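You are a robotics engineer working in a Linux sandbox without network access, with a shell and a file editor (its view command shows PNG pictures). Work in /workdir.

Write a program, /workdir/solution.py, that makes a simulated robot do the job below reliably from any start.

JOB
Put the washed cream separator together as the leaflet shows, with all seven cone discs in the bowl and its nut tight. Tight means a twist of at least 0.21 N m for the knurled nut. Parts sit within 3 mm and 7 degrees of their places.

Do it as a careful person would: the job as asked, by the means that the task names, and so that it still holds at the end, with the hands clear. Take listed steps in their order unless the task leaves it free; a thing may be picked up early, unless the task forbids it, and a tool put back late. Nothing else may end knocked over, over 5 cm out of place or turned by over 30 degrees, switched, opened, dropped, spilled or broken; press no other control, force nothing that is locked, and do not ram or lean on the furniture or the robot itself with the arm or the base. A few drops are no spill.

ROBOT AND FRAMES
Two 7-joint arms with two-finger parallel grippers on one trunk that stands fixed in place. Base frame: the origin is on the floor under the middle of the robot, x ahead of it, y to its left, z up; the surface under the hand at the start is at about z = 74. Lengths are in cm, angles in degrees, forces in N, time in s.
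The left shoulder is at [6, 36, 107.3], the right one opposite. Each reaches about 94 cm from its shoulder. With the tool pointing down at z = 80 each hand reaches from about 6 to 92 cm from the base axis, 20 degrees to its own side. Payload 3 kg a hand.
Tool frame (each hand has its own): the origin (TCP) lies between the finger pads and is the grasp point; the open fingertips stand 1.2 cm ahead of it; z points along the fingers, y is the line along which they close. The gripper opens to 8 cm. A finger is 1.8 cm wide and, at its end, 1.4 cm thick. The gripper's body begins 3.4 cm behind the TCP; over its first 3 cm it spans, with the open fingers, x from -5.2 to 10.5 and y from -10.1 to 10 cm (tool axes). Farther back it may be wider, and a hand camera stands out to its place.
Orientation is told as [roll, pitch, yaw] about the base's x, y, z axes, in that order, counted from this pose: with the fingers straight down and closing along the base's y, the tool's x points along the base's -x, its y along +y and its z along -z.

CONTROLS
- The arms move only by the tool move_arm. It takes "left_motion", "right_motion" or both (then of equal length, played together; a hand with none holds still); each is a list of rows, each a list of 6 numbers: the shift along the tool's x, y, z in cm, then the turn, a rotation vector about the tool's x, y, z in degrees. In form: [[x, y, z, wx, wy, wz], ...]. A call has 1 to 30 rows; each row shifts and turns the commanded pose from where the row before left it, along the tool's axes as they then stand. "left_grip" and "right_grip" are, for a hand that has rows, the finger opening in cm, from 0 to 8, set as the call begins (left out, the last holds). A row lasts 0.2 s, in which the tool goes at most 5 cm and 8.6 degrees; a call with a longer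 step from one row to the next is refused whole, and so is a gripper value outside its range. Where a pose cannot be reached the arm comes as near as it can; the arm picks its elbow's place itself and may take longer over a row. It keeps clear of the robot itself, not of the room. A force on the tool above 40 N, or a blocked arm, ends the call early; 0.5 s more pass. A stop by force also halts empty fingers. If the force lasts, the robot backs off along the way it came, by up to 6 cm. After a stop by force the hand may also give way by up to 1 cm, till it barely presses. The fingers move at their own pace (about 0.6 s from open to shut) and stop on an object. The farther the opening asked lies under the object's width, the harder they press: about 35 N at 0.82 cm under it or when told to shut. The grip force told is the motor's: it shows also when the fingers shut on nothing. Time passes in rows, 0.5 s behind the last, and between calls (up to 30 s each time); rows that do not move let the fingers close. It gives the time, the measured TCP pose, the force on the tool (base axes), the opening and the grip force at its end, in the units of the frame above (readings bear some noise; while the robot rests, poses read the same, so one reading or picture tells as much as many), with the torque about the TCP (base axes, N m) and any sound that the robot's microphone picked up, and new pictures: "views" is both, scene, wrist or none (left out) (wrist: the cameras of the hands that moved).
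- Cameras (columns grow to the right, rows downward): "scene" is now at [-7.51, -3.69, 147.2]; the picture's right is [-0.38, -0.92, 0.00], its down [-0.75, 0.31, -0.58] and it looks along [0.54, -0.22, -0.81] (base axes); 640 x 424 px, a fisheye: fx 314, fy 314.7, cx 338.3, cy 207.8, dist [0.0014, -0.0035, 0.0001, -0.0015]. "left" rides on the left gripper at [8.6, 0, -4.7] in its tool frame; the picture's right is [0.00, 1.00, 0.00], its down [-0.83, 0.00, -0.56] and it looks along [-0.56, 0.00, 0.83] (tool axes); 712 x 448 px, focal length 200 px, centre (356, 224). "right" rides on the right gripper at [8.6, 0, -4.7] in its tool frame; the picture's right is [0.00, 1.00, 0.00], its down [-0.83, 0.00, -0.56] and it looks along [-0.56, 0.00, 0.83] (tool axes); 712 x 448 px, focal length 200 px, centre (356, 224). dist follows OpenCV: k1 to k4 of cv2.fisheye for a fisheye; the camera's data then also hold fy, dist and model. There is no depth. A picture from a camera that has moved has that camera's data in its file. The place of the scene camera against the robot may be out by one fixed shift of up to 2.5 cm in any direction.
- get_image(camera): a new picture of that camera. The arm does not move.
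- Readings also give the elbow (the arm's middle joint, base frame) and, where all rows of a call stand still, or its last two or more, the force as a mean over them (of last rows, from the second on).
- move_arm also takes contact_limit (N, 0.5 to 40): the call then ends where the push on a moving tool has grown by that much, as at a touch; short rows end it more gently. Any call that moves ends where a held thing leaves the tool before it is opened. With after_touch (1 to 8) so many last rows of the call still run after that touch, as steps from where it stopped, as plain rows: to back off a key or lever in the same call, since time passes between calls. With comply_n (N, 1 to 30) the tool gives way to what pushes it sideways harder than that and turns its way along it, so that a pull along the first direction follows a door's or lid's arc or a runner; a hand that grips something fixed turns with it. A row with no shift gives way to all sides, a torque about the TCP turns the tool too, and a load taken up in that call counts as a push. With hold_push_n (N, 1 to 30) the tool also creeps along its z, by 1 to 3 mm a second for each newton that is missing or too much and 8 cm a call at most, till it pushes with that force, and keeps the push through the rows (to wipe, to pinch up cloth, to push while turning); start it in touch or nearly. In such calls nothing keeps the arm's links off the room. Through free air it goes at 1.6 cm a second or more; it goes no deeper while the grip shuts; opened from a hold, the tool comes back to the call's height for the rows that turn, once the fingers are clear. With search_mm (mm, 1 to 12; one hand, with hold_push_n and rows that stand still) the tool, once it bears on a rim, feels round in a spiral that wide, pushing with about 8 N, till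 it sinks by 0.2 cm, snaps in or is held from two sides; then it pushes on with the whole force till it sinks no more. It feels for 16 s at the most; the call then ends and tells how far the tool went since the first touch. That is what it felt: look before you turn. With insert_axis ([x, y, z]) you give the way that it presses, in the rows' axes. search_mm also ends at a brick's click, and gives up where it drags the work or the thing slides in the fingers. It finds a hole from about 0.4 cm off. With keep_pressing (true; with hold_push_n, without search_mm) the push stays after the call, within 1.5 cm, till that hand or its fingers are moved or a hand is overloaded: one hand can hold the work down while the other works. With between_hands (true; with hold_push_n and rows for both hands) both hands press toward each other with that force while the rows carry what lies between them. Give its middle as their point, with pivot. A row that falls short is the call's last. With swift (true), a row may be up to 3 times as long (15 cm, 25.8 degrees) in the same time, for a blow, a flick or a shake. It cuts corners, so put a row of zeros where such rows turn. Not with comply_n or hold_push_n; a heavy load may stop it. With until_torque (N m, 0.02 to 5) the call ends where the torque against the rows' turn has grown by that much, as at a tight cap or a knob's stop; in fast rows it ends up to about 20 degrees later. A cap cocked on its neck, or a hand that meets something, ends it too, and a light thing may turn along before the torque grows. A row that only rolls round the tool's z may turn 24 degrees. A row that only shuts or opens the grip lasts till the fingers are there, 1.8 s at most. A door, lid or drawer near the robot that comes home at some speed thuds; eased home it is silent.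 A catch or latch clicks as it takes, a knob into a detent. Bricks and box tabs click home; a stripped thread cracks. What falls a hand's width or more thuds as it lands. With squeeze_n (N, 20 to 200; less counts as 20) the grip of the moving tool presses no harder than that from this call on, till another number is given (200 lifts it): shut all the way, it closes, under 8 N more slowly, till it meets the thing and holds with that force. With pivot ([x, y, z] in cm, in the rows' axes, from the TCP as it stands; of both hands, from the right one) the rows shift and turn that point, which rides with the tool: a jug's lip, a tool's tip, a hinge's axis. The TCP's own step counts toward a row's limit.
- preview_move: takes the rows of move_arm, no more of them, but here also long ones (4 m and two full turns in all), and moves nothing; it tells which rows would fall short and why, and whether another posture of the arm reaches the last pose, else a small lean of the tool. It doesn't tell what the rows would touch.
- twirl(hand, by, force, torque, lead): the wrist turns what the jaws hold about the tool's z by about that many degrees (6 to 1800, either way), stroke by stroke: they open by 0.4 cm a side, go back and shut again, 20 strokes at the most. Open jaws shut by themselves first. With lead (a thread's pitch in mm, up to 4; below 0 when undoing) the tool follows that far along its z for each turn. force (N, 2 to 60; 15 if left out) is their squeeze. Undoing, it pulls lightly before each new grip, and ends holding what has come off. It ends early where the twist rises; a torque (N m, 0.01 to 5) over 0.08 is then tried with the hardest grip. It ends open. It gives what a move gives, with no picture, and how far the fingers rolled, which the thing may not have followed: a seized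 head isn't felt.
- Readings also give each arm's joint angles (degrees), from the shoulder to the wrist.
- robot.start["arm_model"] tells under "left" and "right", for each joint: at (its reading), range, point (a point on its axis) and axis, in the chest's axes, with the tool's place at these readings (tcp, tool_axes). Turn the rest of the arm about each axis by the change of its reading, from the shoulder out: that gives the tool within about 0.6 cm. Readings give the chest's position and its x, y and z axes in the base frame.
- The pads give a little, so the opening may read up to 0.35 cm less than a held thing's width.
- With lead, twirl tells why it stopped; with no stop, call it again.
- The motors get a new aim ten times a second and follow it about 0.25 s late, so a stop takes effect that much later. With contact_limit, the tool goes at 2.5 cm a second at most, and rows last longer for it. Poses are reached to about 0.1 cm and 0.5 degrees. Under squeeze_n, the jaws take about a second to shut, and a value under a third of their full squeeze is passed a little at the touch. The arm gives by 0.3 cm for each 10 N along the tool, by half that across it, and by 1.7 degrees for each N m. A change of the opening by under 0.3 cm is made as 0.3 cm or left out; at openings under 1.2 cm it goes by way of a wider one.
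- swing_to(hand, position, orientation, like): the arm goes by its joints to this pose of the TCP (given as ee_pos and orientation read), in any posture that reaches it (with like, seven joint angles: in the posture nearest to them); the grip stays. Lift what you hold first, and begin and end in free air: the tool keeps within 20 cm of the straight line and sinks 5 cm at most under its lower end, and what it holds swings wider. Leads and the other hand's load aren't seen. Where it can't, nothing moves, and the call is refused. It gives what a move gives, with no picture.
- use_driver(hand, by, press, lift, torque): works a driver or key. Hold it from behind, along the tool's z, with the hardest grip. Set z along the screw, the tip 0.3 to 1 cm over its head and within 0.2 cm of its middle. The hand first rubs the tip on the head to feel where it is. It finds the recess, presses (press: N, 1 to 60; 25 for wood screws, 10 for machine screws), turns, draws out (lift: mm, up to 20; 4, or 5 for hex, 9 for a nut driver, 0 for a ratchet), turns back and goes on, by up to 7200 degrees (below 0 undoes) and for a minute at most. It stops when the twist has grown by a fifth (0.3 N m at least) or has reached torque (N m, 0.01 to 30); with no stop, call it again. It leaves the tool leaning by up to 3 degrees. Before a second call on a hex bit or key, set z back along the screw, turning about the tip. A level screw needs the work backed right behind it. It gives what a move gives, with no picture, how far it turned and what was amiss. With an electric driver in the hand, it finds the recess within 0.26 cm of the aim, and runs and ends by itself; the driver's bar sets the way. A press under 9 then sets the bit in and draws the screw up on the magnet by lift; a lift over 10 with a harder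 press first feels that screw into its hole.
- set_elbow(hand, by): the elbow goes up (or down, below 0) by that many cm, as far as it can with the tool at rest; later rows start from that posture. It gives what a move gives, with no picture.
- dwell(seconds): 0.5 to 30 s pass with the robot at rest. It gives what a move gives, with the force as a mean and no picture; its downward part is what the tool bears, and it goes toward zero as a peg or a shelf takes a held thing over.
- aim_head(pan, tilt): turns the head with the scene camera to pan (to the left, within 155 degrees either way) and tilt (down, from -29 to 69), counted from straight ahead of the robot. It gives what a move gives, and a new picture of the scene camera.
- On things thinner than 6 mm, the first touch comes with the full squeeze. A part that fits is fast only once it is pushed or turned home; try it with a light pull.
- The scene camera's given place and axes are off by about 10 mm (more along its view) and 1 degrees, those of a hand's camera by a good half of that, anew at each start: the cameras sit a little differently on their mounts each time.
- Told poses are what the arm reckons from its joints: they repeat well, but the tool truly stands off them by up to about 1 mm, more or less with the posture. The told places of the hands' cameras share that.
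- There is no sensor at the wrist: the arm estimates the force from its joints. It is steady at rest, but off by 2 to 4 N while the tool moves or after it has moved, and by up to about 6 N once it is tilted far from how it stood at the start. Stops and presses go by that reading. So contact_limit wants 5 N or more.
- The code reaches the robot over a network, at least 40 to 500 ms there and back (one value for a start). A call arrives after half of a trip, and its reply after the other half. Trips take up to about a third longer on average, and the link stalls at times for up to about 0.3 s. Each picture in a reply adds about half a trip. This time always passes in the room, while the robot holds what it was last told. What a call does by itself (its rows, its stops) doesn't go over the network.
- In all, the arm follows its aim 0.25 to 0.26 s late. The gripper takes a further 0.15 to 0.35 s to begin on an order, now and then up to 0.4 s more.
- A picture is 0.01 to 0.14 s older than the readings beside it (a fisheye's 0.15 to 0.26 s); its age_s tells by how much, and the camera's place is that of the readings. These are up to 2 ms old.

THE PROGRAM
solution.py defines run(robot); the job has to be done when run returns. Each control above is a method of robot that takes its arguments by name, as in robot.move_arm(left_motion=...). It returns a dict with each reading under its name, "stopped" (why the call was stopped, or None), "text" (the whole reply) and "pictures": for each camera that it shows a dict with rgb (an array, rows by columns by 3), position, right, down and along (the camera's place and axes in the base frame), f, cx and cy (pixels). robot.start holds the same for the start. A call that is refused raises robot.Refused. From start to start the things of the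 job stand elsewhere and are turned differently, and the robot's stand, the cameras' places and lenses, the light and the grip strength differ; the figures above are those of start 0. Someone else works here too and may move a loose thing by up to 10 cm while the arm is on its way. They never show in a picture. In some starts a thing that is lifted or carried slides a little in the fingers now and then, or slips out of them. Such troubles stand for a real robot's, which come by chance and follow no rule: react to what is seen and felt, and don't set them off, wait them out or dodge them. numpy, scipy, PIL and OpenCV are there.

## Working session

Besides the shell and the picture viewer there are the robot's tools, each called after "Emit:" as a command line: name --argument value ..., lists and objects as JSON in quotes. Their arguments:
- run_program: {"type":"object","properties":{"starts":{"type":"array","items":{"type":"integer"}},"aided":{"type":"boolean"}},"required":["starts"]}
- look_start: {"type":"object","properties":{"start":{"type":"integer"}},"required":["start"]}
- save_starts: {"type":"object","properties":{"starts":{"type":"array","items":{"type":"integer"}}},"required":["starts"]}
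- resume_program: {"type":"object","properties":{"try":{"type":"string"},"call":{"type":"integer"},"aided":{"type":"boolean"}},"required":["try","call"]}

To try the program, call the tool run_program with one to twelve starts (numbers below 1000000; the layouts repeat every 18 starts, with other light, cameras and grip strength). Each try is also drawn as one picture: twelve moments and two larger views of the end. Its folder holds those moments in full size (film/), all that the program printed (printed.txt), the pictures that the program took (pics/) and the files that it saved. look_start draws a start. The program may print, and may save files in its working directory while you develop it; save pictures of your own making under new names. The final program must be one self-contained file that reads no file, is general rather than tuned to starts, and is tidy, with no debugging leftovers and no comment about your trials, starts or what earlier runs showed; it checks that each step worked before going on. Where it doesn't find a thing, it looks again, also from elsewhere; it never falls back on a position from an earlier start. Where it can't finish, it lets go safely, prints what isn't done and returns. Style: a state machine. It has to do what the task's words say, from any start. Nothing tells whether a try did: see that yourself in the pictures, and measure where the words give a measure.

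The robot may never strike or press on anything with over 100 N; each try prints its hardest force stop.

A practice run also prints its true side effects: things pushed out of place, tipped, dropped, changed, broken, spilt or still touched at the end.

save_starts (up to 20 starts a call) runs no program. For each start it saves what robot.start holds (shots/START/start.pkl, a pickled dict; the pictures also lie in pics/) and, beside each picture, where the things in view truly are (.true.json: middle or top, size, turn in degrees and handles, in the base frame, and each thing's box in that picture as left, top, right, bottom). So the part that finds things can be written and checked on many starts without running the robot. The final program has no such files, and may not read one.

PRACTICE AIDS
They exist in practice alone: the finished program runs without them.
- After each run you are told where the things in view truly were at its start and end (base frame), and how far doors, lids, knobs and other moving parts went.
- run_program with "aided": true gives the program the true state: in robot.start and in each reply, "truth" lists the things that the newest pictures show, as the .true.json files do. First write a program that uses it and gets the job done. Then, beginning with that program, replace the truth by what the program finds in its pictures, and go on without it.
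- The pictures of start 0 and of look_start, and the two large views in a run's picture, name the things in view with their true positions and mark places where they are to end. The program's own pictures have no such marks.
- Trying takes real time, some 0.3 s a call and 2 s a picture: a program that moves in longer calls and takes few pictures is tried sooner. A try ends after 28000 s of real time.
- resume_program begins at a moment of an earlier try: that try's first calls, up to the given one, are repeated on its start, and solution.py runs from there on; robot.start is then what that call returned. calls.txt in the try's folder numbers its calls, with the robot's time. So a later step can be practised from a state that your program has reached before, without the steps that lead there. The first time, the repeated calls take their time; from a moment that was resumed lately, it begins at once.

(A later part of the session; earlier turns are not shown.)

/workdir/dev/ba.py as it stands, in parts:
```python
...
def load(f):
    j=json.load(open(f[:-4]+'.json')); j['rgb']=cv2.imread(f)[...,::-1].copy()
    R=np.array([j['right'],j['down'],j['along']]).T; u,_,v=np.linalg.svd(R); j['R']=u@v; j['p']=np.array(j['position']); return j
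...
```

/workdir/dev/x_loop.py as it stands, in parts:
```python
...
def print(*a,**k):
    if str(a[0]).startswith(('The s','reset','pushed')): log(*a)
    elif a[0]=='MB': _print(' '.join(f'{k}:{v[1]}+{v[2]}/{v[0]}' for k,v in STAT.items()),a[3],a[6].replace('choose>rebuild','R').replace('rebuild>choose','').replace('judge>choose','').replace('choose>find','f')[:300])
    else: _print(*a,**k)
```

Emit:
run_program --starts '[15,113,116,125,132,135,136,137,138,140,142]' --aided true

```text
start 15: the program ran to its end; ended at 1134 s after 757 calls; force stops 1, the hardest at 40 N; side effects: none; picture: runs/066_start15/film.png
truly, at the start (base frame, cm): bowl base middle [66.3, -2.8, 78.6], turned 75.0 degrees; rubber ring middle [58.9, 7.4, 76.1], turned -90.0 degrees; cone disc middle [41.5, 23.2, 77.0], turned -70.0 degrees; cone disc middle [43.9, 16.5, 77.0], turned -70.0 degrees; cone disc middle [46.4, 9.7, 77.0], turned -70.0 degrees; cone disc middle [48.8, 2.9, 77.0], turned -70.0 degrees; cone disc middle [34.3, 20.7, 77.0], turned -70.0 degrees; cone disc middle [36.8, 13.9, 77.0], turned -70.0 degrees; cone disc middle [39.2, 7.1, 77.0], turned -70.0 degrees; necked disc middle [41.6, 0.3, 77.4], turned -70.0 degrees; bowl hood middle [76.5, 21.4, 77.0], turned 67.0 degrees; milk spout middle [55.6, -40.8, 76.8], turned -165.0 degrees; cream spout middle [39.1, -37.6, 76.2], turned -86.0 degrees; float chamber middle [40.4, -62.3, 75.7], turned 76.0 degrees; float middle [35.4, -9.0, 74.8], turned 130.0 degrees; milk vat middle [64.1, -61.8, 77.1], turned -22.0 degrees
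truly, at the end (base frame, cm): bowl base middle [51.0, -17.0, 84.6], turned 90.0 degrees; rubber ring middle [58.9, 7.4, 76.1], turned -90.0 degrees; cone disc middle [41.5, 23.2, 77.0], turned -70.0 degrees; cone disc middle [43.9, 16.5, 77.0], turned -70.0 degrees; cone disc middle [46.4, 9.7, 77.0], turned -70.0 degrees; cone disc middle [48.8, 2.9, 77.0], turned -70.0 degrees; cone disc middle [34.3, 20.7, 77.0], turned -70.0 degrees; cone disc middle [36.8, 13.9, 77.0], turned -70.0 degrees; cone disc middle [39.2, 7.1, 77.0], turned -70.0 degrees; necked disc middle [41.6, 0.3, 77.4], turned -70.0 degrees; bowl hood middle [76.5, 21.4, 77.0], turned 67.0 degrees; milk spout middle [49.2, -15.3, 82.7], turned 135.0 degrees; cream spout middle [49.3, -18.8, 87.1], turned -135.0 degrees; float chamber middle [51.0, -17.0, 90.3], turned 111.0 degrees; float middle [51.0, -17.1, 90.5], turned 172.0 degrees; milk vat middle [51.0, -17.2, 94.4], turned 43.0 degrees
0.03 0.06 J dwell #293 cream[9,5,87.5]-133/5 cham[7,4,90.8] FLOAT[8,5,91.0]
0.64 0.85 0.00 0.27 0.03 0.06 ok cream[0,0,87.1]-135 cham[0,0,90.3] FLOAT[0,-1,90.5] vat[0,-2,94.4]
grip:0+0/7 set:0+0/7 quick:0+0/2 open:0+0/6 slow:0+0/4 tip:0+0/1 dwell:1+0/1 1547 check>find#304 judge>rebuild#325 #325 f#325 #343 f#364 #382 f#382 #400 f#426 #444 check>find#481 #499 R#588 #588 f#588 #606 f#627 #645 f#645 #663

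start 113: the program ran to its end; ended at 1085 s after 709 calls; force stops 0; side effects: none; picture: runs/066_start113/film.png
truly, at the start (base frame, cm): bowl base middle [83.5, 7.4, 78.6], turned -4.0 degrees; rubber ring middle [74.2, 21.7, 76.1], turned -89.0 degrees; cone disc middle [61.6, 33.2, 77.0], turned -87.0 degrees; cone disc middle [62.0, 26.1, 77.0], turned -87.0 degrees; cone disc middle [62.4, 18.9, 77.0], turned -87.0 degrees; cone disc middle [62.8, 11.7, 77.0], turned -87.0 degrees; cone disc middle [54.0, 32.8, 77.0], turned -87.0 degrees; cone disc middle [54.4, 25.6, 77.0], turned -87.0 degrees; cone disc middle [54.8, 18.4, 77.0], turned -87.0 degrees; necked disc middle [55.2, 11.3, 77.4], turned -87.0 degrees; bowl hood middle [83.0, 41.9, 77.0], turned -72.0 degrees; milk spout middle [77.5, -13.3, 76.8], turned -107.0 degrees; cream spout middle [59.2, -26.1, 76.2], turned 81.0 degrees; float chamber middle [55.9, -42.9, 75.7], turned 74.0 degrees; float middle [47.8, -25.7, 74.8], turned 161.0 degrees; milk vat middle [75.0, -34.8, 77.1], turned -3.0 degrees
truly, at the end (base frame, cm): rubber ring middle [74.2, 21.7, 76.1], turned -89.0 degrees; cone disc middle [61.6, 33.2, 77.0], turned -87.0 degrees; cone disc middle [62.0, 26.1, 77.0], turned -87.0 degrees; cone disc middle [62.4, 18.9, 77.0], turned -87.0 degrees; cone disc middle [62.8, 11.7, 77.0], turned -87.0 degrees; cone disc middle [54.0, 32.8, 77.0], turned -87.0 degrees; cone disc middle [54.4, 25.6, 77.0], turned -87.0 degrees; cone disc middle [54.8, 18.4, 77.0], turned -87.0 degrees; necked disc middle [55.2, 11.3, 77.4], turned -87.0 degrees; bowl hood middle [83.0, 41.9, 77.0], turned -72.0 degrees; milk spout middle [63.5, 0.6, 82.4], turned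 137.0 degrees; cream spout middle [63.0, -2.0, 87.2], turned -133.0 degrees; float chamber middle [64.3, 0.4, 90.2], turned 42.0 degrees; float middle [63.4, 2.5, 90.4], turned 147.0 degrees; milk vat middle [63.8, -24.1, 77.1], turned 20.0 degrees; vat stopper middle [63.8, -24.1, 78.7], turned -118.0 degrees
0.03 0.00 J set #228 cream[1,0,87.1]-132 cham[0,0,90.3] FLOAT[2,1,90.5]
0.26 0.36 0.04 0.03 ok cream[3,0,87.1]-135 cham[2,0,90.3] FLOAT[2,0,90.5] vat[1,1,94.4]
J tip #485 cream[-11,19,87.2]-133/11 cham[-17,23,90.2]/11 FLOAT[-26,45,90.4]/11
0.60 0.39 Stopped: the float is not to be found. Not done: milk spout, cream spout, float chamber, float, milk vat with its stopper.
grip:0+0/6 set:1+1/6 quick:0+0/4 open:0+0/5 dwell:0+0/1 tip:1+0/3 1400 R#241 #241 f#241 #259 f#280 #298 f#298 #316 check>find#494 judge>rebuild#516 #516 f#516 #534 f#564 #582 f#582

start 116: the program ran to its end; ended at 1425 s after 916 calls; force stops 0; side effects: none; picture: runs/066_start116/film.png
truly, at the start (base frame, cm): bowl base middle [89.7, 26.2, 78.6], turned 70.0 degrees; rubber ring middle [77.3, 22.7, 76.1], turned -106.0 degrees; cone disc middle [62.3, 36.6, 77.0], turned -92.0 degrees; cone disc middle [62.1, 29.4, 77.0], turned -92.0 degrees; cone disc middle [61.8, 22.2, 77.0], turned -92.0 degrees; cone disc middle [61.6, 15.0, 77.0], turned -92.0 degrees; cone disc middle [54.8, 36.9, 77.0], turned -92.0 degrees; cone disc middle [54.5, 29.7, 77.0], turned -92.0 degrees; cone disc middle [54.2, 22.5, 77.0], turned -92.0 degrees; necked disc middle [54.0, 15.3, 77.4], turned -92.0 degrees; bowl hood middle [87.5, 1.6, 77.0], turned -84.0 degrees; milk spout middle [75.9, -16.6, 76.8], turned 95.0 degrees; cream spout middle [58.4, -16.5, 76.2],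 turned -76.0 degrees; float chamber middle [61.1, -38.5, 75.7], turned -9.0 degrees; float middle [61.0, -2.4, 74.8], turned -133.0 degrees; milk vat middle [93.9, -36.2, 77.1], turned 162.0 degrees
truly, at the end (base frame, cm): rubber ring middle [77.3, 22.7, 76.1], turned -106.0 degrees; cone disc middle [62.3, 36.6, 77.0], turned -92.0 degrees; cone disc middle [62.1, 29.4, 77.0], turned -92.0 degrees; cone disc middle [61.8, 22.2, 77.0], turned -92.0 degrees; cone disc middle [61.6, 15.0, 77.0], turned -92.0 degrees; cone disc middle [54.8, 36.9, 77.0], turned -92.0 degrees; cone disc middle [54.5, 29.7, 77.0], turned -92.0 degrees; cone disc middle [54.2, 22.5, 77.0], turned -92.0 degrees; necked disc middle [54.0, 15.3, 77.4], turned -92.0 degrees; milk spout middle [69.3, -0.2, 82.7], turned 133.0 degrees; cream spout middle [69.4, -3.8, 87.1], turned -136.0 degrees; float chamber middle [71.1, -2.0, 90.3], turned -66.0 degrees; milk vat middle [71.1, -2.0, 94.4], turned 121.0 degrees; vat stopper middle [71.1, -2.0, 96.0], turned -135.0 degrees; knurled nut middle [53.9, 2.5, 74.6], turned 38.0 degrees
0.07 0.07 J quick #238 cream[0,1,87.1]-135 cham[1,1,90.3] FLOAT[-2,1,90.8]/5
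0.16 0.11 0.03 0.03 ok cream[2,1,87.1]-135 cham[1,0,90.3] FLOAT[1,-1,90.5] vat[1,-1,94.4]
J dwell #550 cream[-1,3,87.1]-136 cham[-1,3,90.3] FLOAT[-9,4,90.8]/7
0.12 0.52 0.03 0.18 0.06 0.08 ok cream[2,0,87.1]-136 cham[1,0,90.3] FLOAT[0,-1,90.5] vat[1,0,94.4]
grip:0+2/11 set:0+2/11 slow:0+0/2 open:0+0/9 quick:1+0/5 tip:0+0/2 dwell:1+0/4 1966 R#251 #251 f#251 #269 f#294 #312 f#312 #330 R#563 #563 f#563 #581 f#607 #625 f#625 #643 R#739 #739 f#739 #757 f#783 #801 f#801 #819

start 125: the program ran to its end; ended at 1100 s after 698 calls; force stops 0; side effects: none; picture: runs/066_start125/film.png
truly, at the start (base frame, cm): bowl base middle [73.8, 15.2, 78.6], turned 95.0 degrees; rubber ring middle [64.0, 15.7, 76.1], turned -90.0 degrees; cone disc middle [55.2, 33.8, 77.0], turned -92.0 degrees; cone disc middle [55.0, 26.6, 77.0], turned -92.0 degrees; cone disc middle [54.8, 19.5, 77.0], turned -92.0 degrees; cone disc middle [54.6, 12.3, 77.0], turned -92.0 degrees; cone disc middle [47.6, 34.1, 77.0], turned -92.0 degrees; cone disc middle [47.4, 26.9, 77.0], turned -92.0 degrees; cone disc middle [47.2, 19.7, 77.0], turned -92.0 degrees; necked disc middle [47.0, 12.5, 77.4], turned -92.0 degrees; bowl hood middle [83.3, 19.6, 77.0], turned 56.0 degrees; milk spout middle [68.2, -19.0, 76.8], turned -135.0 degrees; cream spout middle [45.4, -19.6, 76.2], turned 27.0 degrees; float chamber middle [44.3, -39.9, 75.7], turned -129.0 degrees; float middle [44.9, 2.3, 74.8], turned -100.0 degrees; milk vat middle [66.8, -49.5, 77.1], turned 65.0 degrees
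truly, at the end (base frame, cm): rubber ring middle [64.0, 15.7, 76.1], turned -90.0 degrees; cone disc middle [55.2, 33.8, 77.0], turned -92.0 degrees; cone disc middle [55.0, 26.6, 77.0], turned -92.0 degrees; cone disc middle [54.8, 19.5, 77.0], turned -92.0 degrees; cone disc middle [54.6, 12.3, 77.0], turned -92.0 degrees; cone disc middle [47.6, 34.1, 77.0], turned -92.0 degrees; cone disc middle [47.4, 26.9, 77.0], turned -92.0 degrees; cone disc middle [47.2, 19.7, 77.0], turned -92.0 degrees; necked disc middle [47.0, 12.5, 77.4], turned -92.0 degrees; bowl hood middle [83.3, 19.6, 77.0], turned 56.0 degrees; milk spout middle [54.2, -5.3, 82.7], turned 136.0 degrees; cream spout middle [54.2, -8.7, 87.1], turned -135.0 degrees; float chamber middle [56.0, -7.0, 90.3], turned -124.0 degrees; milk vat middle [56.0, -7.0, 94.4], turned 94.0 degrees; vat stopper middle [56.0, -7.0, 96.0], turned -118.0 degrees; knurled nut middle [73.9, -4.5, 74.6], turned -110.0 degrees
0.03 0.00 J set #283 cream[0,0,87.1]-135 cham[-1,0,90.3] FLOAT[-3,-1,91.1]/2
0.04 0.09 MISSED milk[1,0,82.7]136 cream[0,0,87.1]-135 cham[-1,0,90.3] FLOAT[-6,-1,90.7]/6 vat[0,0,94.4]
0.03 0.06 ok cream[1,0,87.1]-135 cham[1,0,90.3] FLOAT[1,-1,90.5] vat[0,0,94.4]
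J quick #506 cream[1,0,87.1]-135 cham[0,0,90.3] FLOAT[-1,0,90.5]
0.09 0.00 MISSED milk[1,0,82.7]136 cream[1,0,87.1]-135 cham[0,0,90.3] FLOAT[-1,0,90.5] vat[0,0,94.4]
0.04 0.07 ok cream[1,1,87.1]-135 cham[1,0,90.3] FLOAT[0,1,90.5] vat[1,0,94.4]
tip:0+0/5 grip:0+0/6 set:1+0/6 slow:0+0/2 open:0+0/4 dwell:0+0/1 quick:1+0/2 1513 #296 f#296 #314 f#342 #360 f#360 #378 #519 f#519 #537 f#565 #583 f#583 #601

start 132: the program ran to its end; ended at 1706 s after 949 calls; force stops 0; side effects: none; picture: runs/066_start132/film.png
truly, at the start (base frame, cm): bowl base middle [87.8, 4.2, 78.6], turned -47.0 degrees; rubber ring middle [81.1, 28.7, 76.1], turned -91.0 degrees; cone disc middle [66.3, 37.5, 77.0], turned -80.0 degrees; cone disc middle [67.5, 30.5, 77.0], turned -80.0 degrees; cone disc middle [68.8, 23.4, 77.0], turned -80.0 degrees; cone disc middle [70.1, 16.3, 77.0], turned -80.0 degrees; cone disc middle [58.8, 36.2, 77.0], turned -80.0 degrees; cone disc middle [60.1, 29.1, 77.0], turned -80.0 degrees; cone disc middle [61.3, 22.0, 77.0], turned -80.0 degrees; necked disc middle [62.6, 14.9, 77.4], turned -80.0 degrees; bowl hood middle [90.9, 52.9, 77.0], turned 61.0 degrees; milk spout middle [77.8, -13.6, 76.8], turned -142.0 degrees; cream spout middle [59.4, -4.0, 76.2], turned 91.0 degrees; float chamber middle [64.6, -41.0, 75.7], turned -178.0 degrees; float middle [59.5, -22.2, 74.8], turned -152.0 degrees; milk vat middle [84.2, -36.0, 77.1], turned 100.0 degrees
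truly, at the end (base frame, cm): rubber ring middle [81.1, 28.7, 76.1], turned -91.0 degrees; cone disc middle [66.3, 37.5, 77.0], turned -80.0 degrees; cone disc middle [67.5, 30.5, 77.0], turned -80.0 degrees; cone disc middle [68.8, 23.4, 77.0], turned -80.0 degrees; cone disc middle [70.1, 16.3, 77.0], turned -80.0 degrees; cone disc middle [58.8, 36.2, 77.0], turned -80.0 degrees; cone disc middle [60.1, 29.1, 77.0], turned -80.0 degrees; cone disc middle [61.3, 22.0, 77.0], turned -80.0 degrees; necked disc middle [62.6, 14.9, 77.4], turned -80.0 degrees; bowl hood middle [90.9, 52.9, 77.0], turned 61.0 degrees; milk spout middle [69.3, 4.7, 82.7], turned 135.0 degrees; cream spout middle [69.2, 1.2, 87.1], turned -135.0 degrees; float chamber middle [70.9, 3.1, 90.3], turned -119.0 degrees; milk vat middle [70.8, 3.1, 94.4], turned 145.0 degrees; vat stopper middle [70.8, 3.1, 96.0], turned -118.0 degrees; knurled nut middle [53.5, 7.4, 74.6], turned 100.0 degrees
0.13 0.32 0.00 0.03 ok cream[0,1,87.1]-135 cham[0,0,90.3] FLOAT[0,-1,90.5] vat[0,-1,94.4]
J grip #403 cream[1,-1,87.1]-135 cham[1,-1,90.3] FLOAT[0,-7,90.7]/6
0.07 0.16 0.03 0.03 ok cream[0,0,87.1]-135 cham[0,0,90.3] FLOAT[1,0,90.5] vat[1,0,94.4]
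J grip #757 cream[3,0,87.1]-135 cham[3,-1,90.3] FLOAT[3,-2,90.5]
0.16 0.34 0.03 0.03 ok cream[0,0,87.1]-135 cham[0,1,90.3] FLOAT[1,1,90.5] vat[-1,1,94.4]
grip:2+0/9 tip:0+0/3 set:0+0/7 slow:0+0/3 open:0+0/7 dwell:0+0/3 quick:0+0/1 2140 R#211 #211 f#211 #229 f#258 #277 f#277 #295 R#415 #415 f#415 #433 f#460 #479 f#479 #497 approach>find#542 #560 R#769 #769 f#769 #787 f#811 #830 choose>

start 135: the program ran to its end; ended at 730 s after 457 calls; force stops 0; side effects: none; picture: runs/066_start135/film.png
truly, at the start (base frame, cm): bowl base middle [81.3, -21.2, 78.6], turned -37.0 degrees; rubber ring middle [80.3, -1.8, 76.1], turned -55.0 degrees; cone disc middle [56.2, 23.3, 77.0], turned -79.0 degrees; cone disc middle [57.6, 16.2, 77.0], turned -79.0 degrees; cone disc middle [58.9, 9.1, 77.0], turned -79.0 degrees; cone disc middle [60.3, 2.1, 77.0], turned -79.0 degrees; cone disc middle [48.7, 21.8, 77.0], turned -79.0 degrees; cone disc middle [50.1, 14.7, 77.0], turned -79.0 degrees; cone disc middle [51.5, 7.7, 77.0], turned -79.0 degrees; necked disc middle [52.8, 0.6, 77.4], turned -79.0 degrees; bowl hood middle [83.1, 22.2, 77.0], turned 96.0 degrees; milk spout middle [69.4, -36.1, 76.8], turned 91.0 degrees; cream spout middle [52.8, -34.5, 76.2], turned -48.0 degrees; float chamber middle [61.8, -58.8, 75.7], turned -145.0 degrees; float middle [57.2, -13.8, 74.8], turned 5.0 degrees; milk vat middle [85.7, -45.7, 77.1], turned -16.0 degrees
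truly, at the end (base frame, cm): bowl base middle [65.7, -17.0, 84.7], turned 0.0 degrees; rubber ring middle [80.3, -1.8, 76.1], turned -55.0 degrees; cone disc middle [56.2, 23.3, 77.0], turned -79.0 degrees; cone disc middle [57.6, 16.2, 77.0], turned -79.0 degrees; cone disc middle [58.9, 9.1, 77.0], turned -79.0 degrees; cone disc middle [60.3, 2.1, 77.0], turned -79.0 degrees; cone disc middle [48.7, 21.8, 77.0], turned -79.0 degrees; cone disc middle [50.1, 14.7, 77.0], turned -79.0 degrees; cone disc middle [51.5, 7.7, 77.0], turned -79.0 degrees; necked disc middle [52.8, 0.6, 77.4], turned -79.0 degrees; bowl hood middle [83.1, 22.2, 77.0], turned 96.0 degrees; milk spout middle [62.9, -15.6, 82.5], turned 138.0 degrees; cream spout middle [62.5, -19.4, 86.7], turned -130.0 degrees; float chamber middle [46.8, -34.9, 75.7], turned 19.0 degrees; milk vat middle [48.4, -47.1, 77.1], turned -97.0 degrees; vat stopper middle [48.3, -47.0, 78.7], turned -23.0 degrees
0.04 0.03 J dwell #221 cream[0,-1,87.1]-135 cham[-1,-1,90.3] FLOAT[0,0,90.5]
0.06 0.21 Stopped: the float is not to be found. Not done: cream spout, float chamber, float, milk vat with its stopper.
grip:0+0/1 set:0+0/1 dwell:1+0/1 948 approach>find#85 #103 R#230 #230 f#230 #248 carry>lost#256 lost>find#258 #300 f#300 #327 f#327

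start 136: the program ran to its end; ended at 1030 s after 753 calls; force stops 0; side effects: none; picture: runs/066_start136/film.png
truly, at the start (base frame, cm): bowl base middle [66.6, -8.2, 78.6], turned -89.0 degrees; rubber ring middle [62.3, 18.6, 76.1], turned -95.0 degrees; cone disc middle [46.1, 29.2, 77.0], turned -90.0 degrees; cone disc middle [46.1, 22.0, 77.0], turned -90.0 degrees; cone disc middle [46.0, 14.8, 77.0], turned -90.0 degrees; cone disc middle [46.0, 7.6, 77.0], turned -90.0 degrees; cone disc middle [38.5, 29.3, 77.0], turned -90.0 degrees; cone disc middle [38.5, 22.1, 77.0], turned -90.0 degrees; cone disc middle [38.4, 14.9, 77.0], turned -90.0 degrees; necked disc middle [38.4, 7.7, 77.4], turned -90.0 degrees; bowl hood middle [50.5, 38.7, 77.0], turned 66.0 degrees; milk spout middle [66.1, -27.3, 76.8], turned -70.0 degrees; cream spout middle [45.3, -28.2, 76.2], turned -116.0 degrees; float chamber middle [34.7, -45.5, 75.7], turned -4.0 degrees; float middle [38.5, -11.1, 74.8], turned 87.0 degrees; milk vat middle [52.9, -49.1, 77.1], turned 152.0 degrees
truly, at the end (base frame, cm): rubber ring middle [62.3, 18.6, 76.1], turned -95.0 degrees; cone disc middle [46.1, 29.2, 77.0], turned -90.0 degrees; cone disc middle [46.1, 22.0, 77.0], turned -90.0 degrees; cone disc middle [46.0, 14.8, 77.0], turned -90.0 degrees; cone disc middle [46.0, 7.6, 77.0], turned -90.0 degrees; cone disc middle [38.5, 29.3, 77.0], turned -90.0 degrees; cone disc middle [38.5, 22.1, 77.0], turned -90.0 degrees; cone disc middle [38.4, 14.9, 77.0], turned -90.0 degrees; necked disc middle [38.4, 7.7, 77.4], turned -90.0 degrees; bowl hood middle [50.5, 38.7, 77.0], turned 66.0 degrees; milk spout middle [49.3, -5.3, 82.7], turned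 135.0 degrees; cream spout middle [49.3, -8.7, 87.1], turned -135.0 degrees; float chamber middle [51.1, -7.0, 90.3], turned 27.0 degrees; milk vat middle [51.1, -7.0, 94.4], turned 134.0 degrees; vat stopper middle [51.1, -7.0, 96.0], turned -122.0 degrees; knurled nut middle [31.6, 18.8, 74.6], turned 27.0 degrees
0.06 0.03 grip:0+0/31 set:0+1/31 quick:0+0/10 open:0+0/31 slow:0+0/8 tip:0+0/18 dwell:0+0/13 2241

start 137: the program ran to its end; ended at 1264 s after 806 calls; force stops 0; side effects: none; picture: runs/066_start137/film.png
truly, at the start (base frame, cm): bowl base middle [74.5, 10.5, 78.7], turned -148.0 degrees; rubber ring middle [74.7, 23.8, 76.1], turned -95.0 degrees; cone disc middle [61.7, 41.9, 77.0], turned -98.0 degrees; cone disc middle [60.7, 34.7, 77.0], turned -98.0 degrees; cone disc middle [59.8, 27.6, 77.0], turned -98.0 degrees; cone disc middle [58.8, 20.5, 77.0], turned -98.0 degrees; cone disc middle [54.2, 42.9, 77.0], turned -98.0 degrees; cone disc middle [53.2, 35.8, 77.0], turned -98.0 degrees; cone disc middle [52.2, 28.6, 77.0], turned -98.0 degrees; necked disc middle [51.2, 21.5, 77.4], turned -98.0 degrees; bowl hood middle [82.5, 41.9, 77.0], turned 151.0 degrees; milk spout middle [83.4, -5.0, 76.8], turned 85.0 degrees; cream spout middle [62.7, -19.2, 76.2], turned -144.0 degrees; float chamber middle [52.7, -44.0, 75.7], turned 124.0 degrees; float middle [53.8, 1.8, 74.8], turned 15.0 degrees; milk vat middle [74.7, -45.2, 77.1], turned -168.0 degrees
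truly, at the end (base frame, cm): rubber ring middle [74.7, 23.8, 76.1], turned -95.0 degrees; cone disc middle [61.7, 41.9, 77.0], turned -98.0 degrees; cone disc middle [60.7, 34.7, 77.0], turned -98.0 degrees; cone disc middle [59.8, 27.6, 77.0], turned -98.0 degrees; cone disc middle [58.8, 20.5, 77.0], turned -98.0 degrees; cone disc middle [54.2, 42.9, 77.0], turned -98.0 degrees; cone disc middle [53.2, 35.8, 77.0], turned -98.0 degrees; cone disc middle [52.2, 28.6, 77.0], turned -98.0 degrees; necked disc middle [51.2, 21.5, 77.4], turned -98.0 degrees; bowl hood middle [82.5, 41.9, 77.0], turned 151.0 degrees; milk spout middle [64.3, 4.7, 82.7], turned 136.0 degrees; cream spout middle [64.3, 1.1, 87.1], turned -134.0 degrees; float chamber middle [65.9, 2.9, 90.3], turned -166.0 degrees; milk vat middle [65.9, 2.9, 94.4], turned -119.0 degrees; vat stopper middle [66.0, 2.9, 96.0], turned -119.0 degrees; knurled nut middle [52.4, 13.5, 74.6], turned 28.0 degrees
0.06 0.04 J tip #617 cream[2,0,87.1]-137 cham[1,0,90.3] FLOAT[-1,1,90.5]
0.09 0.24 0.03 0.03 ok cream[1,-1,87.1]-134 cham[-1,-1,90.3] FLOAT[-1,-1,90.5] vat[-1,-1,94.4]
tip:1+0/16 grip:0+1/20 set:0+0/20 quick:0+0/8 open:0+0/20 slow:0+0/7 dwell:0+0/5 2183 R#627 #627 f#627 #645 f#668 #687 f#687 #705

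start 138: the program ran to its end; ended at 1404 s after 1051 calls; force stops 1, the hardest at 48 N; side effects: none; picture: runs/066_start138/film.png
truly, at the start (base frame, cm): bowl base middle [77.7, -7.2, 79.6], turned -24.0 degrees; rubber ring middle [75.5, 3.3, 76.1], turned -96.0 degrees; cone disc middle [55.5, 18.8, 77.0], turned -88.0 degrees; cone disc middle [55.8, 11.6, 77.0], turned -88.0 degrees; cone disc middle [56.0, 4.4, 77.0], turned -88.0 degrees; cone disc middle [56.3, -2.8, 77.0], turned -88.0 degrees; cone disc middle [47.9, 18.5, 77.0], turned -88.0 degrees; cone disc middle [48.2, 11.3, 77.0], turned -88.0 degrees; cone disc middle [48.4, 4.1, 77.0], turned -88.0 degrees; necked disc middle [48.7, -3.1, 77.4], turned -88.0 degrees; bowl hood middle [71.8, 20.9, 77.0], turned -173.0 degrees; milk spout middle [75.7, -28.8, 76.8], turned 100.0 degrees; cream spout middle [50.1, -41.5, 76.2], turned 127.0 degrees; float chamber middle [50.6, -64.6, 75.7], turned -6.0 degrees; float middle [44.3, -23.3, 74.8], turned -4.0 degrees; milk vat middle [81.5, -52.6, 77.1], turned -148.0 degrees
truly, at the end (base frame, cm): bowl base middle [61.2, -16.7, 84.7], turned 0.0 degrees; rubber ring middle [75.5, 3.3, 76.1], turned -96.0 degrees; cone disc middle [55.5, 18.8, 77.0], turned -88.0 degrees; cone disc middle [55.8, 11.6, 77.0], turned -88.0 degrees; cone disc middle [56.0, 4.4, 77.0], turned -88.0 degrees; cone disc middle [56.3, -2.8, 77.0], turned -88.0 degrees; cone disc middle [47.9, 18.5, 77.0], turned -88.0 degrees; cone disc middle [48.2, 11.3, 77.0], turned -88.0 degrees; cone disc middle [48.4, 4.1, 77.0], turned -88.0 degrees; necked disc middle [48.7, -3.1, 77.4], turned -88.0 degrees; bowl hood middle [71.8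, 20.9, 77.0], turned -173.0 degrees; milk spout middle [59.2, -15.2, 82.7], turned 134.0 degrees; cream spout middle [60.1, -16.8, 87.7], turned -146.0 degrees; float chamber middle [62.7, -14.4, 89.9], turned -22.0 degrees; float middle [62.9, -14.2, 90.0], turned 27.0 degrees; milk vat middle [51.0, -39.0, 77.1], turned -103.0 degrees
0.00 0.04 J open #233 cream[2,0,87.1]-134 cham[1,-1,90.3] FLOAT[0,0,90.5]
0.20 0.39 Stopped: the milk vat with its stopper would not go into its place. Not done: milk vat with its stopper.
grip:0+0/2 set:0+0/2 quick:0+0/1 open:1+0/2 dwell:0+0/1 3397 R#244 #244 f#244 #262 carry>lost#270 lost>find#272 #290 f#290 #308 f#308 #326 grasp>find#357 #375 lower>put_down#520 put_down>carry#521 lower>put_down#620 put_down>carry#621 lower>put_down#721 put_down>carry#722 lower>put_down#823 put_down>carry#824 lower>put_down#927 put_down>carry#928 lower>put_do

start 140: the program ran to its end; ended at 899 s after 590 calls; force stops 1, the hardest at 40 N; side effects: none; picture: runs/066_start140/film.png
truly, at the start (base frame, cm): bowl base middle [78.0, 28.1, 78.6], turned -117.0 degrees; rubber ring middle [64.0, 10.7, 76.1], turned -90.0 degrees; cone disc middle [54.6, 19.9, 77.0], turned -96.0 degrees; cone disc middle [53.8, 12.7, 77.0], turned -96.0 degrees; cone disc middle [53.0, 5.6, 77.0], turned -96.0 degrees; cone disc middle [52.2, -1.6, 77.0], turned -96.0 degrees; cone disc middle [47.0, 20.7, 77.0], turned -96.0 degrees; cone disc middle [46.2, 13.6, 77.0], turned -96.0 degrees; cone disc middle [45.5, 6.4, 77.0], turned -96.0 degrees; necked disc middle [44.7, -0.8, 77.4], turned -96.0 degrees; bowl hood middle [72.9, 12.4, 77.0], turned 87.0 degrees; milk spout middle [68.2, -24.5, 76.8], turned 6.0 degrees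; cream spout middle [45.8, -24.4, 76.2], turned 2.0 degrees; float chamber middle [42.8, -42.7, 75.7], turned 89.0 degrees; float middle [44.5, -13.8, 74.8], turned 163.0 degrees; milk vat middle [77.8, -44.3, 77.1], turned -80.0 degrees
truly, at the end (base frame, cm): bowl base middle [56.0, -12.0, 84.6], turned 177.0 degrees; rubber ring middle [63.9, 10.7, 76.1], turned -90.0 degrees; cone disc middle [54.6, 19.9, 77.0], turned -96.0 degrees; cone disc middle [53.8, 12.7, 77.0], turned -96.0 degrees; cone disc middle [53.0, 5.6, 77.0], turned -96.0 degrees; cone disc middle [52.2, -1.6, 77.0], turned -96.0 degrees; cone disc middle [47.0, 20.7, 77.0], turned -96.0 degrees; cone disc middle [46.2, 13.6, 77.0], turned -96.0 degrees; cone disc middle [45.5, 6.4, 77.0], turned -96.0 degrees; necked disc middle [44.7, -0.8, 77.4], turned -96.0 degrees; bowl hood middle [72.9, 12.4, 77.0], turned 87.0 degrees; milk spout middle [52.4, -11.2, 82.4], turned 132.0 degrees; cream spout middle [53.2, -14.7, 87.5], turned -131.0 degrees; float chamber middle [55.4, -12.6, 90.3], turned 101.0 degrees; float middle [55.5, -12.5, 90.5], turned 163.0 degrees; milk vat middle [63.7, -34.0, 77.1], turned -84.0 degrees
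0.06 0.09 J set #224 cream[2,-1,87.1]-135 cham[2,-2,90.3] FLOAT[13,-7,90.8]/9
0.18 0.46 0.04 0.06 ok cream[1,1,87.1]-135 cham[0,0,90.3] FLOAT[-2,-1,90.5] vat[0,-1,94.4]
J dwell #455 cream[-12,-9,87.5]-130/10 cham[-6,-6,90.3]/9 FLOAT[-4,-10,90.7]/11
0.67 0.79 Stopped: there is no way to take the float. Not done: milk spout, cream spout, float chamber, float, milk vat with its stopper.
grip:0+0/4 set:1+0/4 quick:0+0/1 open:0+0/2 slow:0+0/1 tip:0+0/1 dwell:1+0/1 1174 R#237 #237 f#237 #255 f#283 #301 f#301 #319 check>find#466 judge>rebuild#488 #488 f#488 #506 f#536 #554 f#554 #572 f#572 #590

start 142: the program ran to its end; ended at 1570 s after 877 calls; force stops 0; side effects: none; picture: runs/066_start142/film.png
truly, at the start (base frame, cm): bowl base middle [73.6, 13.8, 78.7], turned -7.0 degrees; rubber ring middle [62.9, 15.5, 76.1], turned -93.0 degrees; cone disc middle [46.7, 26.6, 77.0], turned -72.0 degrees; cone disc middle [48.8, 19.7, 77.0], turned -72.0 degrees; cone disc middle [51.0, 12.9, 77.0], turned -72.0 degrees; cone disc middle [53.2, 6.0, 77.0], turned -72.0 degrees; cone disc middle [39.4, 24.3, 77.0], turned -72.0 degrees; cone disc middle [41.6, 17.4, 77.0], turned -72.0 degrees; cone disc middle [43.8, 10.6, 77.0], turned -72.0 degrees; necked disc middle [45.9, 3.7, 77.4], turned -72.0 degrees; bowl hood middle [73.6, 34.1, 77.0], turned -141.0 degrees; milk spout middle [57.0, -23.2, 76.8], turned -94.0 degrees; cream spout middle [43.5, -22.7, 76.2], turned -95.0 degrees; float chamber middle [41.4, -45.2, 75.7], turned 150.0 degrees; float middle [71.1, -3.6, 74.8], turned -20.0 degrees; milk vat middle [59.4, -44.5, 77.1], turned -81.0 degrees
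truly, at the end (base frame, cm): bowl base middle [56.0, -7.0, 84.6], turned 1.0 degrees; rubber ring middle [62.9, 15.4, 76.1], turned -93.0 degrees; cone disc middle [46.7, 26.6, 77.0], turned -72.0 degrees; cone disc middle [48.8, 19.7, 77.0], turned -72.0 degrees; cone disc middle [51.0, 12.9, 77.0], turned -72.0 degrees; cone disc middle [53.2, 6.0, 77.0], turned -72.0 degrees; cone disc middle [39.4, 24.3, 77.0], turned -72.0 degrees; cone disc middle [41.6, 17.4, 77.0], turned -72.0 degrees; cone disc middle [43.8, 10.6, 77.0], turned -72.0 degrees; necked disc middle [45.9, 3.7, 77.4], turned -72.0 degrees; bowl hood middle [73.6, 34.1, 77.0], turned -141.0 degrees; milk spout middle [54.2, -5.2, 82.7], turned 135.0 degrees; cream spout middle [54.2, -8.8, 87.1], turned -134.0 degrees; float chamber middle [56.0, -7.0, 90.3], turned 175.0 degrees; float middle [56.0, -7.0, 90.5], turned 55.0 degrees; milk vat middle [55.9, -7.0, 94.4], turned -65.0 degrees
0.17 0.32 0.03 0.04 ok cream[-1,1,87.1]-134 cham[-1,0,90.3] FLOAT[0,0,90.5] vat[0,1,94.4]
J grip #643 cream[2,-2,87.1]-136 cham[1,-2,90.3] FLOAT[-1,-2,90.5]
0.32 0.11 0.04 0.07 ok cream[0,0,87.1]-134 cham[1,0,90.3] FLOAT[1,0,90.5] vat[0,0,94.4]
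grip:1+0/15 set:0+2/14 quick:0+0/7 open:0+0/14 tip:0+1/11 dwell:0+0/4 slow:0+0/3 2333 inspect>inspect#188 R#195 #195 f#195 #213 f#235 #253 f#253 #271 R#656 #656 f#656 #674 f#696 #714 f#714 #732 f#756 #774
```

```bash
cd /workdir; ls dev/old; grep -n "def push_stopper" -A22 dev/old/src039/g_job.py 2>/dev/null | head -40
cat > dev/t_push.py <<'E'
import pickle,glob,numpy as np,sys
for f in sorted(glob.glob('/workdir/runs/06[256]_*/rec.pkl')):
    R=pickle.load(open(f,'rb')); seq=[]
    for i,(n,k,r) in enumerate(R):
        if n=='move_arm' and isinstance(r,dict):
            h='left' if 'left_motion' in k else 'right'
            if 1.5<r[h+'_gripper_width']<1.8 and 98<r[h+'_ee_pos'][2]<100.9 and 'contact_limit' not in k and len(k[h+'_motion'])<=3 and h+'_grip' not in k:
                seq.append((i,np.sum(k[h+'_motion'],0)[2],r[h+'_ee_pos'][2],r[h+'_ft_force'][2],h,r[h+'_orientation'],r[h+'_ee_pos']))
            elif len(seq)>5: break
            else: seq=[]
    if len(seq)>5:
        d=np.cumsum([s[1] for s in seq]); z=np.array([s[2] for s in seq]); F=np.array([s[3] for s in seq]); ex=d-(z[0]-z)
        kk=np.polyfit(ex,F,1)
        print(f.split('/')[3][:3],f.split('/')[3][9:],seq[0][4][0],np.round(seq[0][6][:2]),np.round(seq[0][5][:2]),'k %.0f'%kk[0],'F',F.round().astype(int),'sunk %.2f'%(z[0]-z[-1]))
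E
python3 dev/t_push.py
```

```text
solution_final039.py
solution_final063.py
src019
src021
src023
src026
src028
src030
src035
src036
src038
src039
src050
src063
src065
330:    def push_stopper(self):
331-        """Push the stopper into the outlet and centre the vat by it; tells whether it has taken."""
332-        self.arms.feel(self.hand, self.tool.shifted(-2.4 * UP), 31, step=0.1)
333-        if not self.sees_in_outlet(1.1, 0.95):
334-            return False
335-        vat = self.scene.stack[-1].pose
336-        aside = (vat.p - self.scene.drive.pose.p) * [1, 1, 0]
337-        if length(aside) > 0.12:
338-            shift = -min(0.2, length(aside) - 0.03) * unit(aside)
339-            self.arms.go(self.hand, self.tool.shifted(shift), step=0.05)
340-            self.scene.stack[-1] = Thing("vat", vat.shifted(shift))
341-        return True
342-
343-    def turn_onto_spindle(self):
344-        """Turn the bowl base under a light push until its square socket drops on."""
345-        arms, hand = self.arms, self.hand
346-        for change in [6] * 8 + [-6] * 16:
347-            tool, axis = self.tool, Pose(self.held_pose().p)
348-            path = [axis @ Pose(R=spin(change * share)) @ axis.inverse() @ tool
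349-                    for share in (1 / 3, 2 / 3, 1, 1)]
350-            arms.follow(hand, path, hold_push_n=6, insert_axis=(-tool.R[2]).tolist())
351-            if self.foot() < self.seat.p[2] + 0.8:
352-                arms.feel(hand, self.tool.shifted(-1.2 * UP), 9, step=0.2)
062 11 l [66.  3.] [0. 0.] k 16 F [ 4  8  9 10  9 10 12 13 12 12 15 17] sunk 1.17
062 112 l [ 66. -12.] [ 0. -7.] k 16 F [ 3  6  9  9 10 10 12 14 15 15 16 16 18 21] sunk 1.21
062 113 l [66. -2.] [-0.  0.] k 20 F [ 3  4  6  7  7  9  9  9 14] sunk 0.89
062 114 l [71.  3.] [ 0. -8.] k 20 F [ 3  7  8  8  8 10 11 11 12 12 15 17] sunk 1.21
062 116 l [71. -2.] [ 0. -7.] k 19 F [ 2  5  8  7  9  8 11 15 14 14 14 16 20] sunk 1.20
062 125 l [56. -7.] [0. 2.] k 21 F [ 4  8 12 13 12 13 14 18 19 19 19 20 25] sunk 1.19
062 126 l [66. -7.] [-1. -7.] k 19 F [ 4  7  7  9  9 10 12 11 12 13 16] sunk 1.18
062 128 l [66. -2.] [ 0. -0.] k 16 F [ 4  7  9 10 11 11 11 14 17] sunk 0.67
062 131 l [66. -2.] [-0.  0.] k 16 F [ 4  7 10 10 11 12 14 16 17 17 17 17 20 22] sunk 1.22
062 15 r [ 51. -17.] [0. 1.] k 23 F [ 6 11 13 13 14 16 18 19 20 20 20 25] sunk 1.21
065 113 l [66. -2.] [-0.  0.] k 15 F [ 4  7  6  5  7  8  9  8  9 11] sunk 1.21
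065 116 l [71. -2.] [-0. -8.] k 19 F [ 0  5  8  8  7  8 11 12 14 14 14 15 18] sunk 1.21
065 125 l [56. -7.] [0. 1.] k 19 F [ 4  8 11 13 13 13 15 18 18 18 19 19 21] sunk 1.22
065 132 l [71.  3.] [-1. -7.] k 14 F [ 5  9 12  9  9  9 13 14 14 14 13 16] sunk 1.21
065 135 r [ 66. -17.] [ -1. -16.] k 18 F [ 4  8  9  9  9 12 14 13 13 12 15 18] sunk 1.20
065 136 l [51. -7.] [0. 1.] k 18 F [ 4  8 10  9 10 10 12 12 12 13 15 19] sunk 1.19
065 137 l [66.  3.] [ 0. -0.] k 17 F [ 4  8  9 12 10 12 13 16 16 17 17 17 21 22] sunk 1.22
065 138 l [ 61. -17.] [ 0. -6.] k 16 F [ 3  6 10 12 12 10 13 14 16 16 15 15 18] sunk 1.19
065 140 l [ 56. -12.] [-1.  2.] k 11 F [ 6  8  8  8  8 10  9  8  8 11] sunk 1.22
065 142 l [56. -7.] [-0. -1.] k 17 F [ 4  8  9 11 11 11 13 16 17 18 18 18 22 24] sunk 1.19
065 15 r [ 51. -17.] [-0.  0.] k 24 F [ 5  9 11 13 12 12 16 19 18 18 19 24] sunk 1.21
066 113 l [66. -2.] [-1.  1.] k 17 F [ 0  4  5  6  8  7  8  9  9 12] sunk 0.96
066 116 l [71. -2.] [-0. -8.] k 17 F [ 2  5  8  8  9  8 12 12 13 14 14 15 18] sunk 1.21
066 125 l [56. -7.] [1. 1.] k 17 F [ 5  8 12 14 13 13 13 17 19 19 19 19 22 25] sunk 1.20
066 132 l [71.  3.] [ 0. -7.] k 17 F [-1  0  3  5  8 10 11 13 13 14 14 17] sunk 0.90
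066 135 r [ 66. -17.] [ -1. -16.] k 25 F [ 5  6  8  9  7 12 13 14 13 13 16] sunk 1.21
066 136 l [51. -7.] [0. 2.] k 19 F [ 4  8  8  9  9 12 13 12 13 13 16] sunk 1.18
066 137 l [66.  3.] [ 1. -0.] k 17 F [ 5  8 10 11 11 10 13 15 15 17 17 18 22] sunk 1.20
066 138 l [ 61. -17.] [-1. -7.] k 15 F [ 5  8 11 10 10 11 12 14 15 16 15 16 20 23] sunk 1.21
066 140 l [ 56. -12.] [-0.  2.] k 20 F [ 2  6  8 10 10 10 10 12 15] sunk 0.80
066 142 l [56. -7.] [ 1. -1.] k 19 F [ 2  0 -1  2  5  8 12 16 17 18 17 18 21] sunk 1.05
066 15 r [ 51. -17.] [0. 1.] k 26 F [ 5 10 12 13 14 14 18 20 20 20 21 26] sunk 1.19
```

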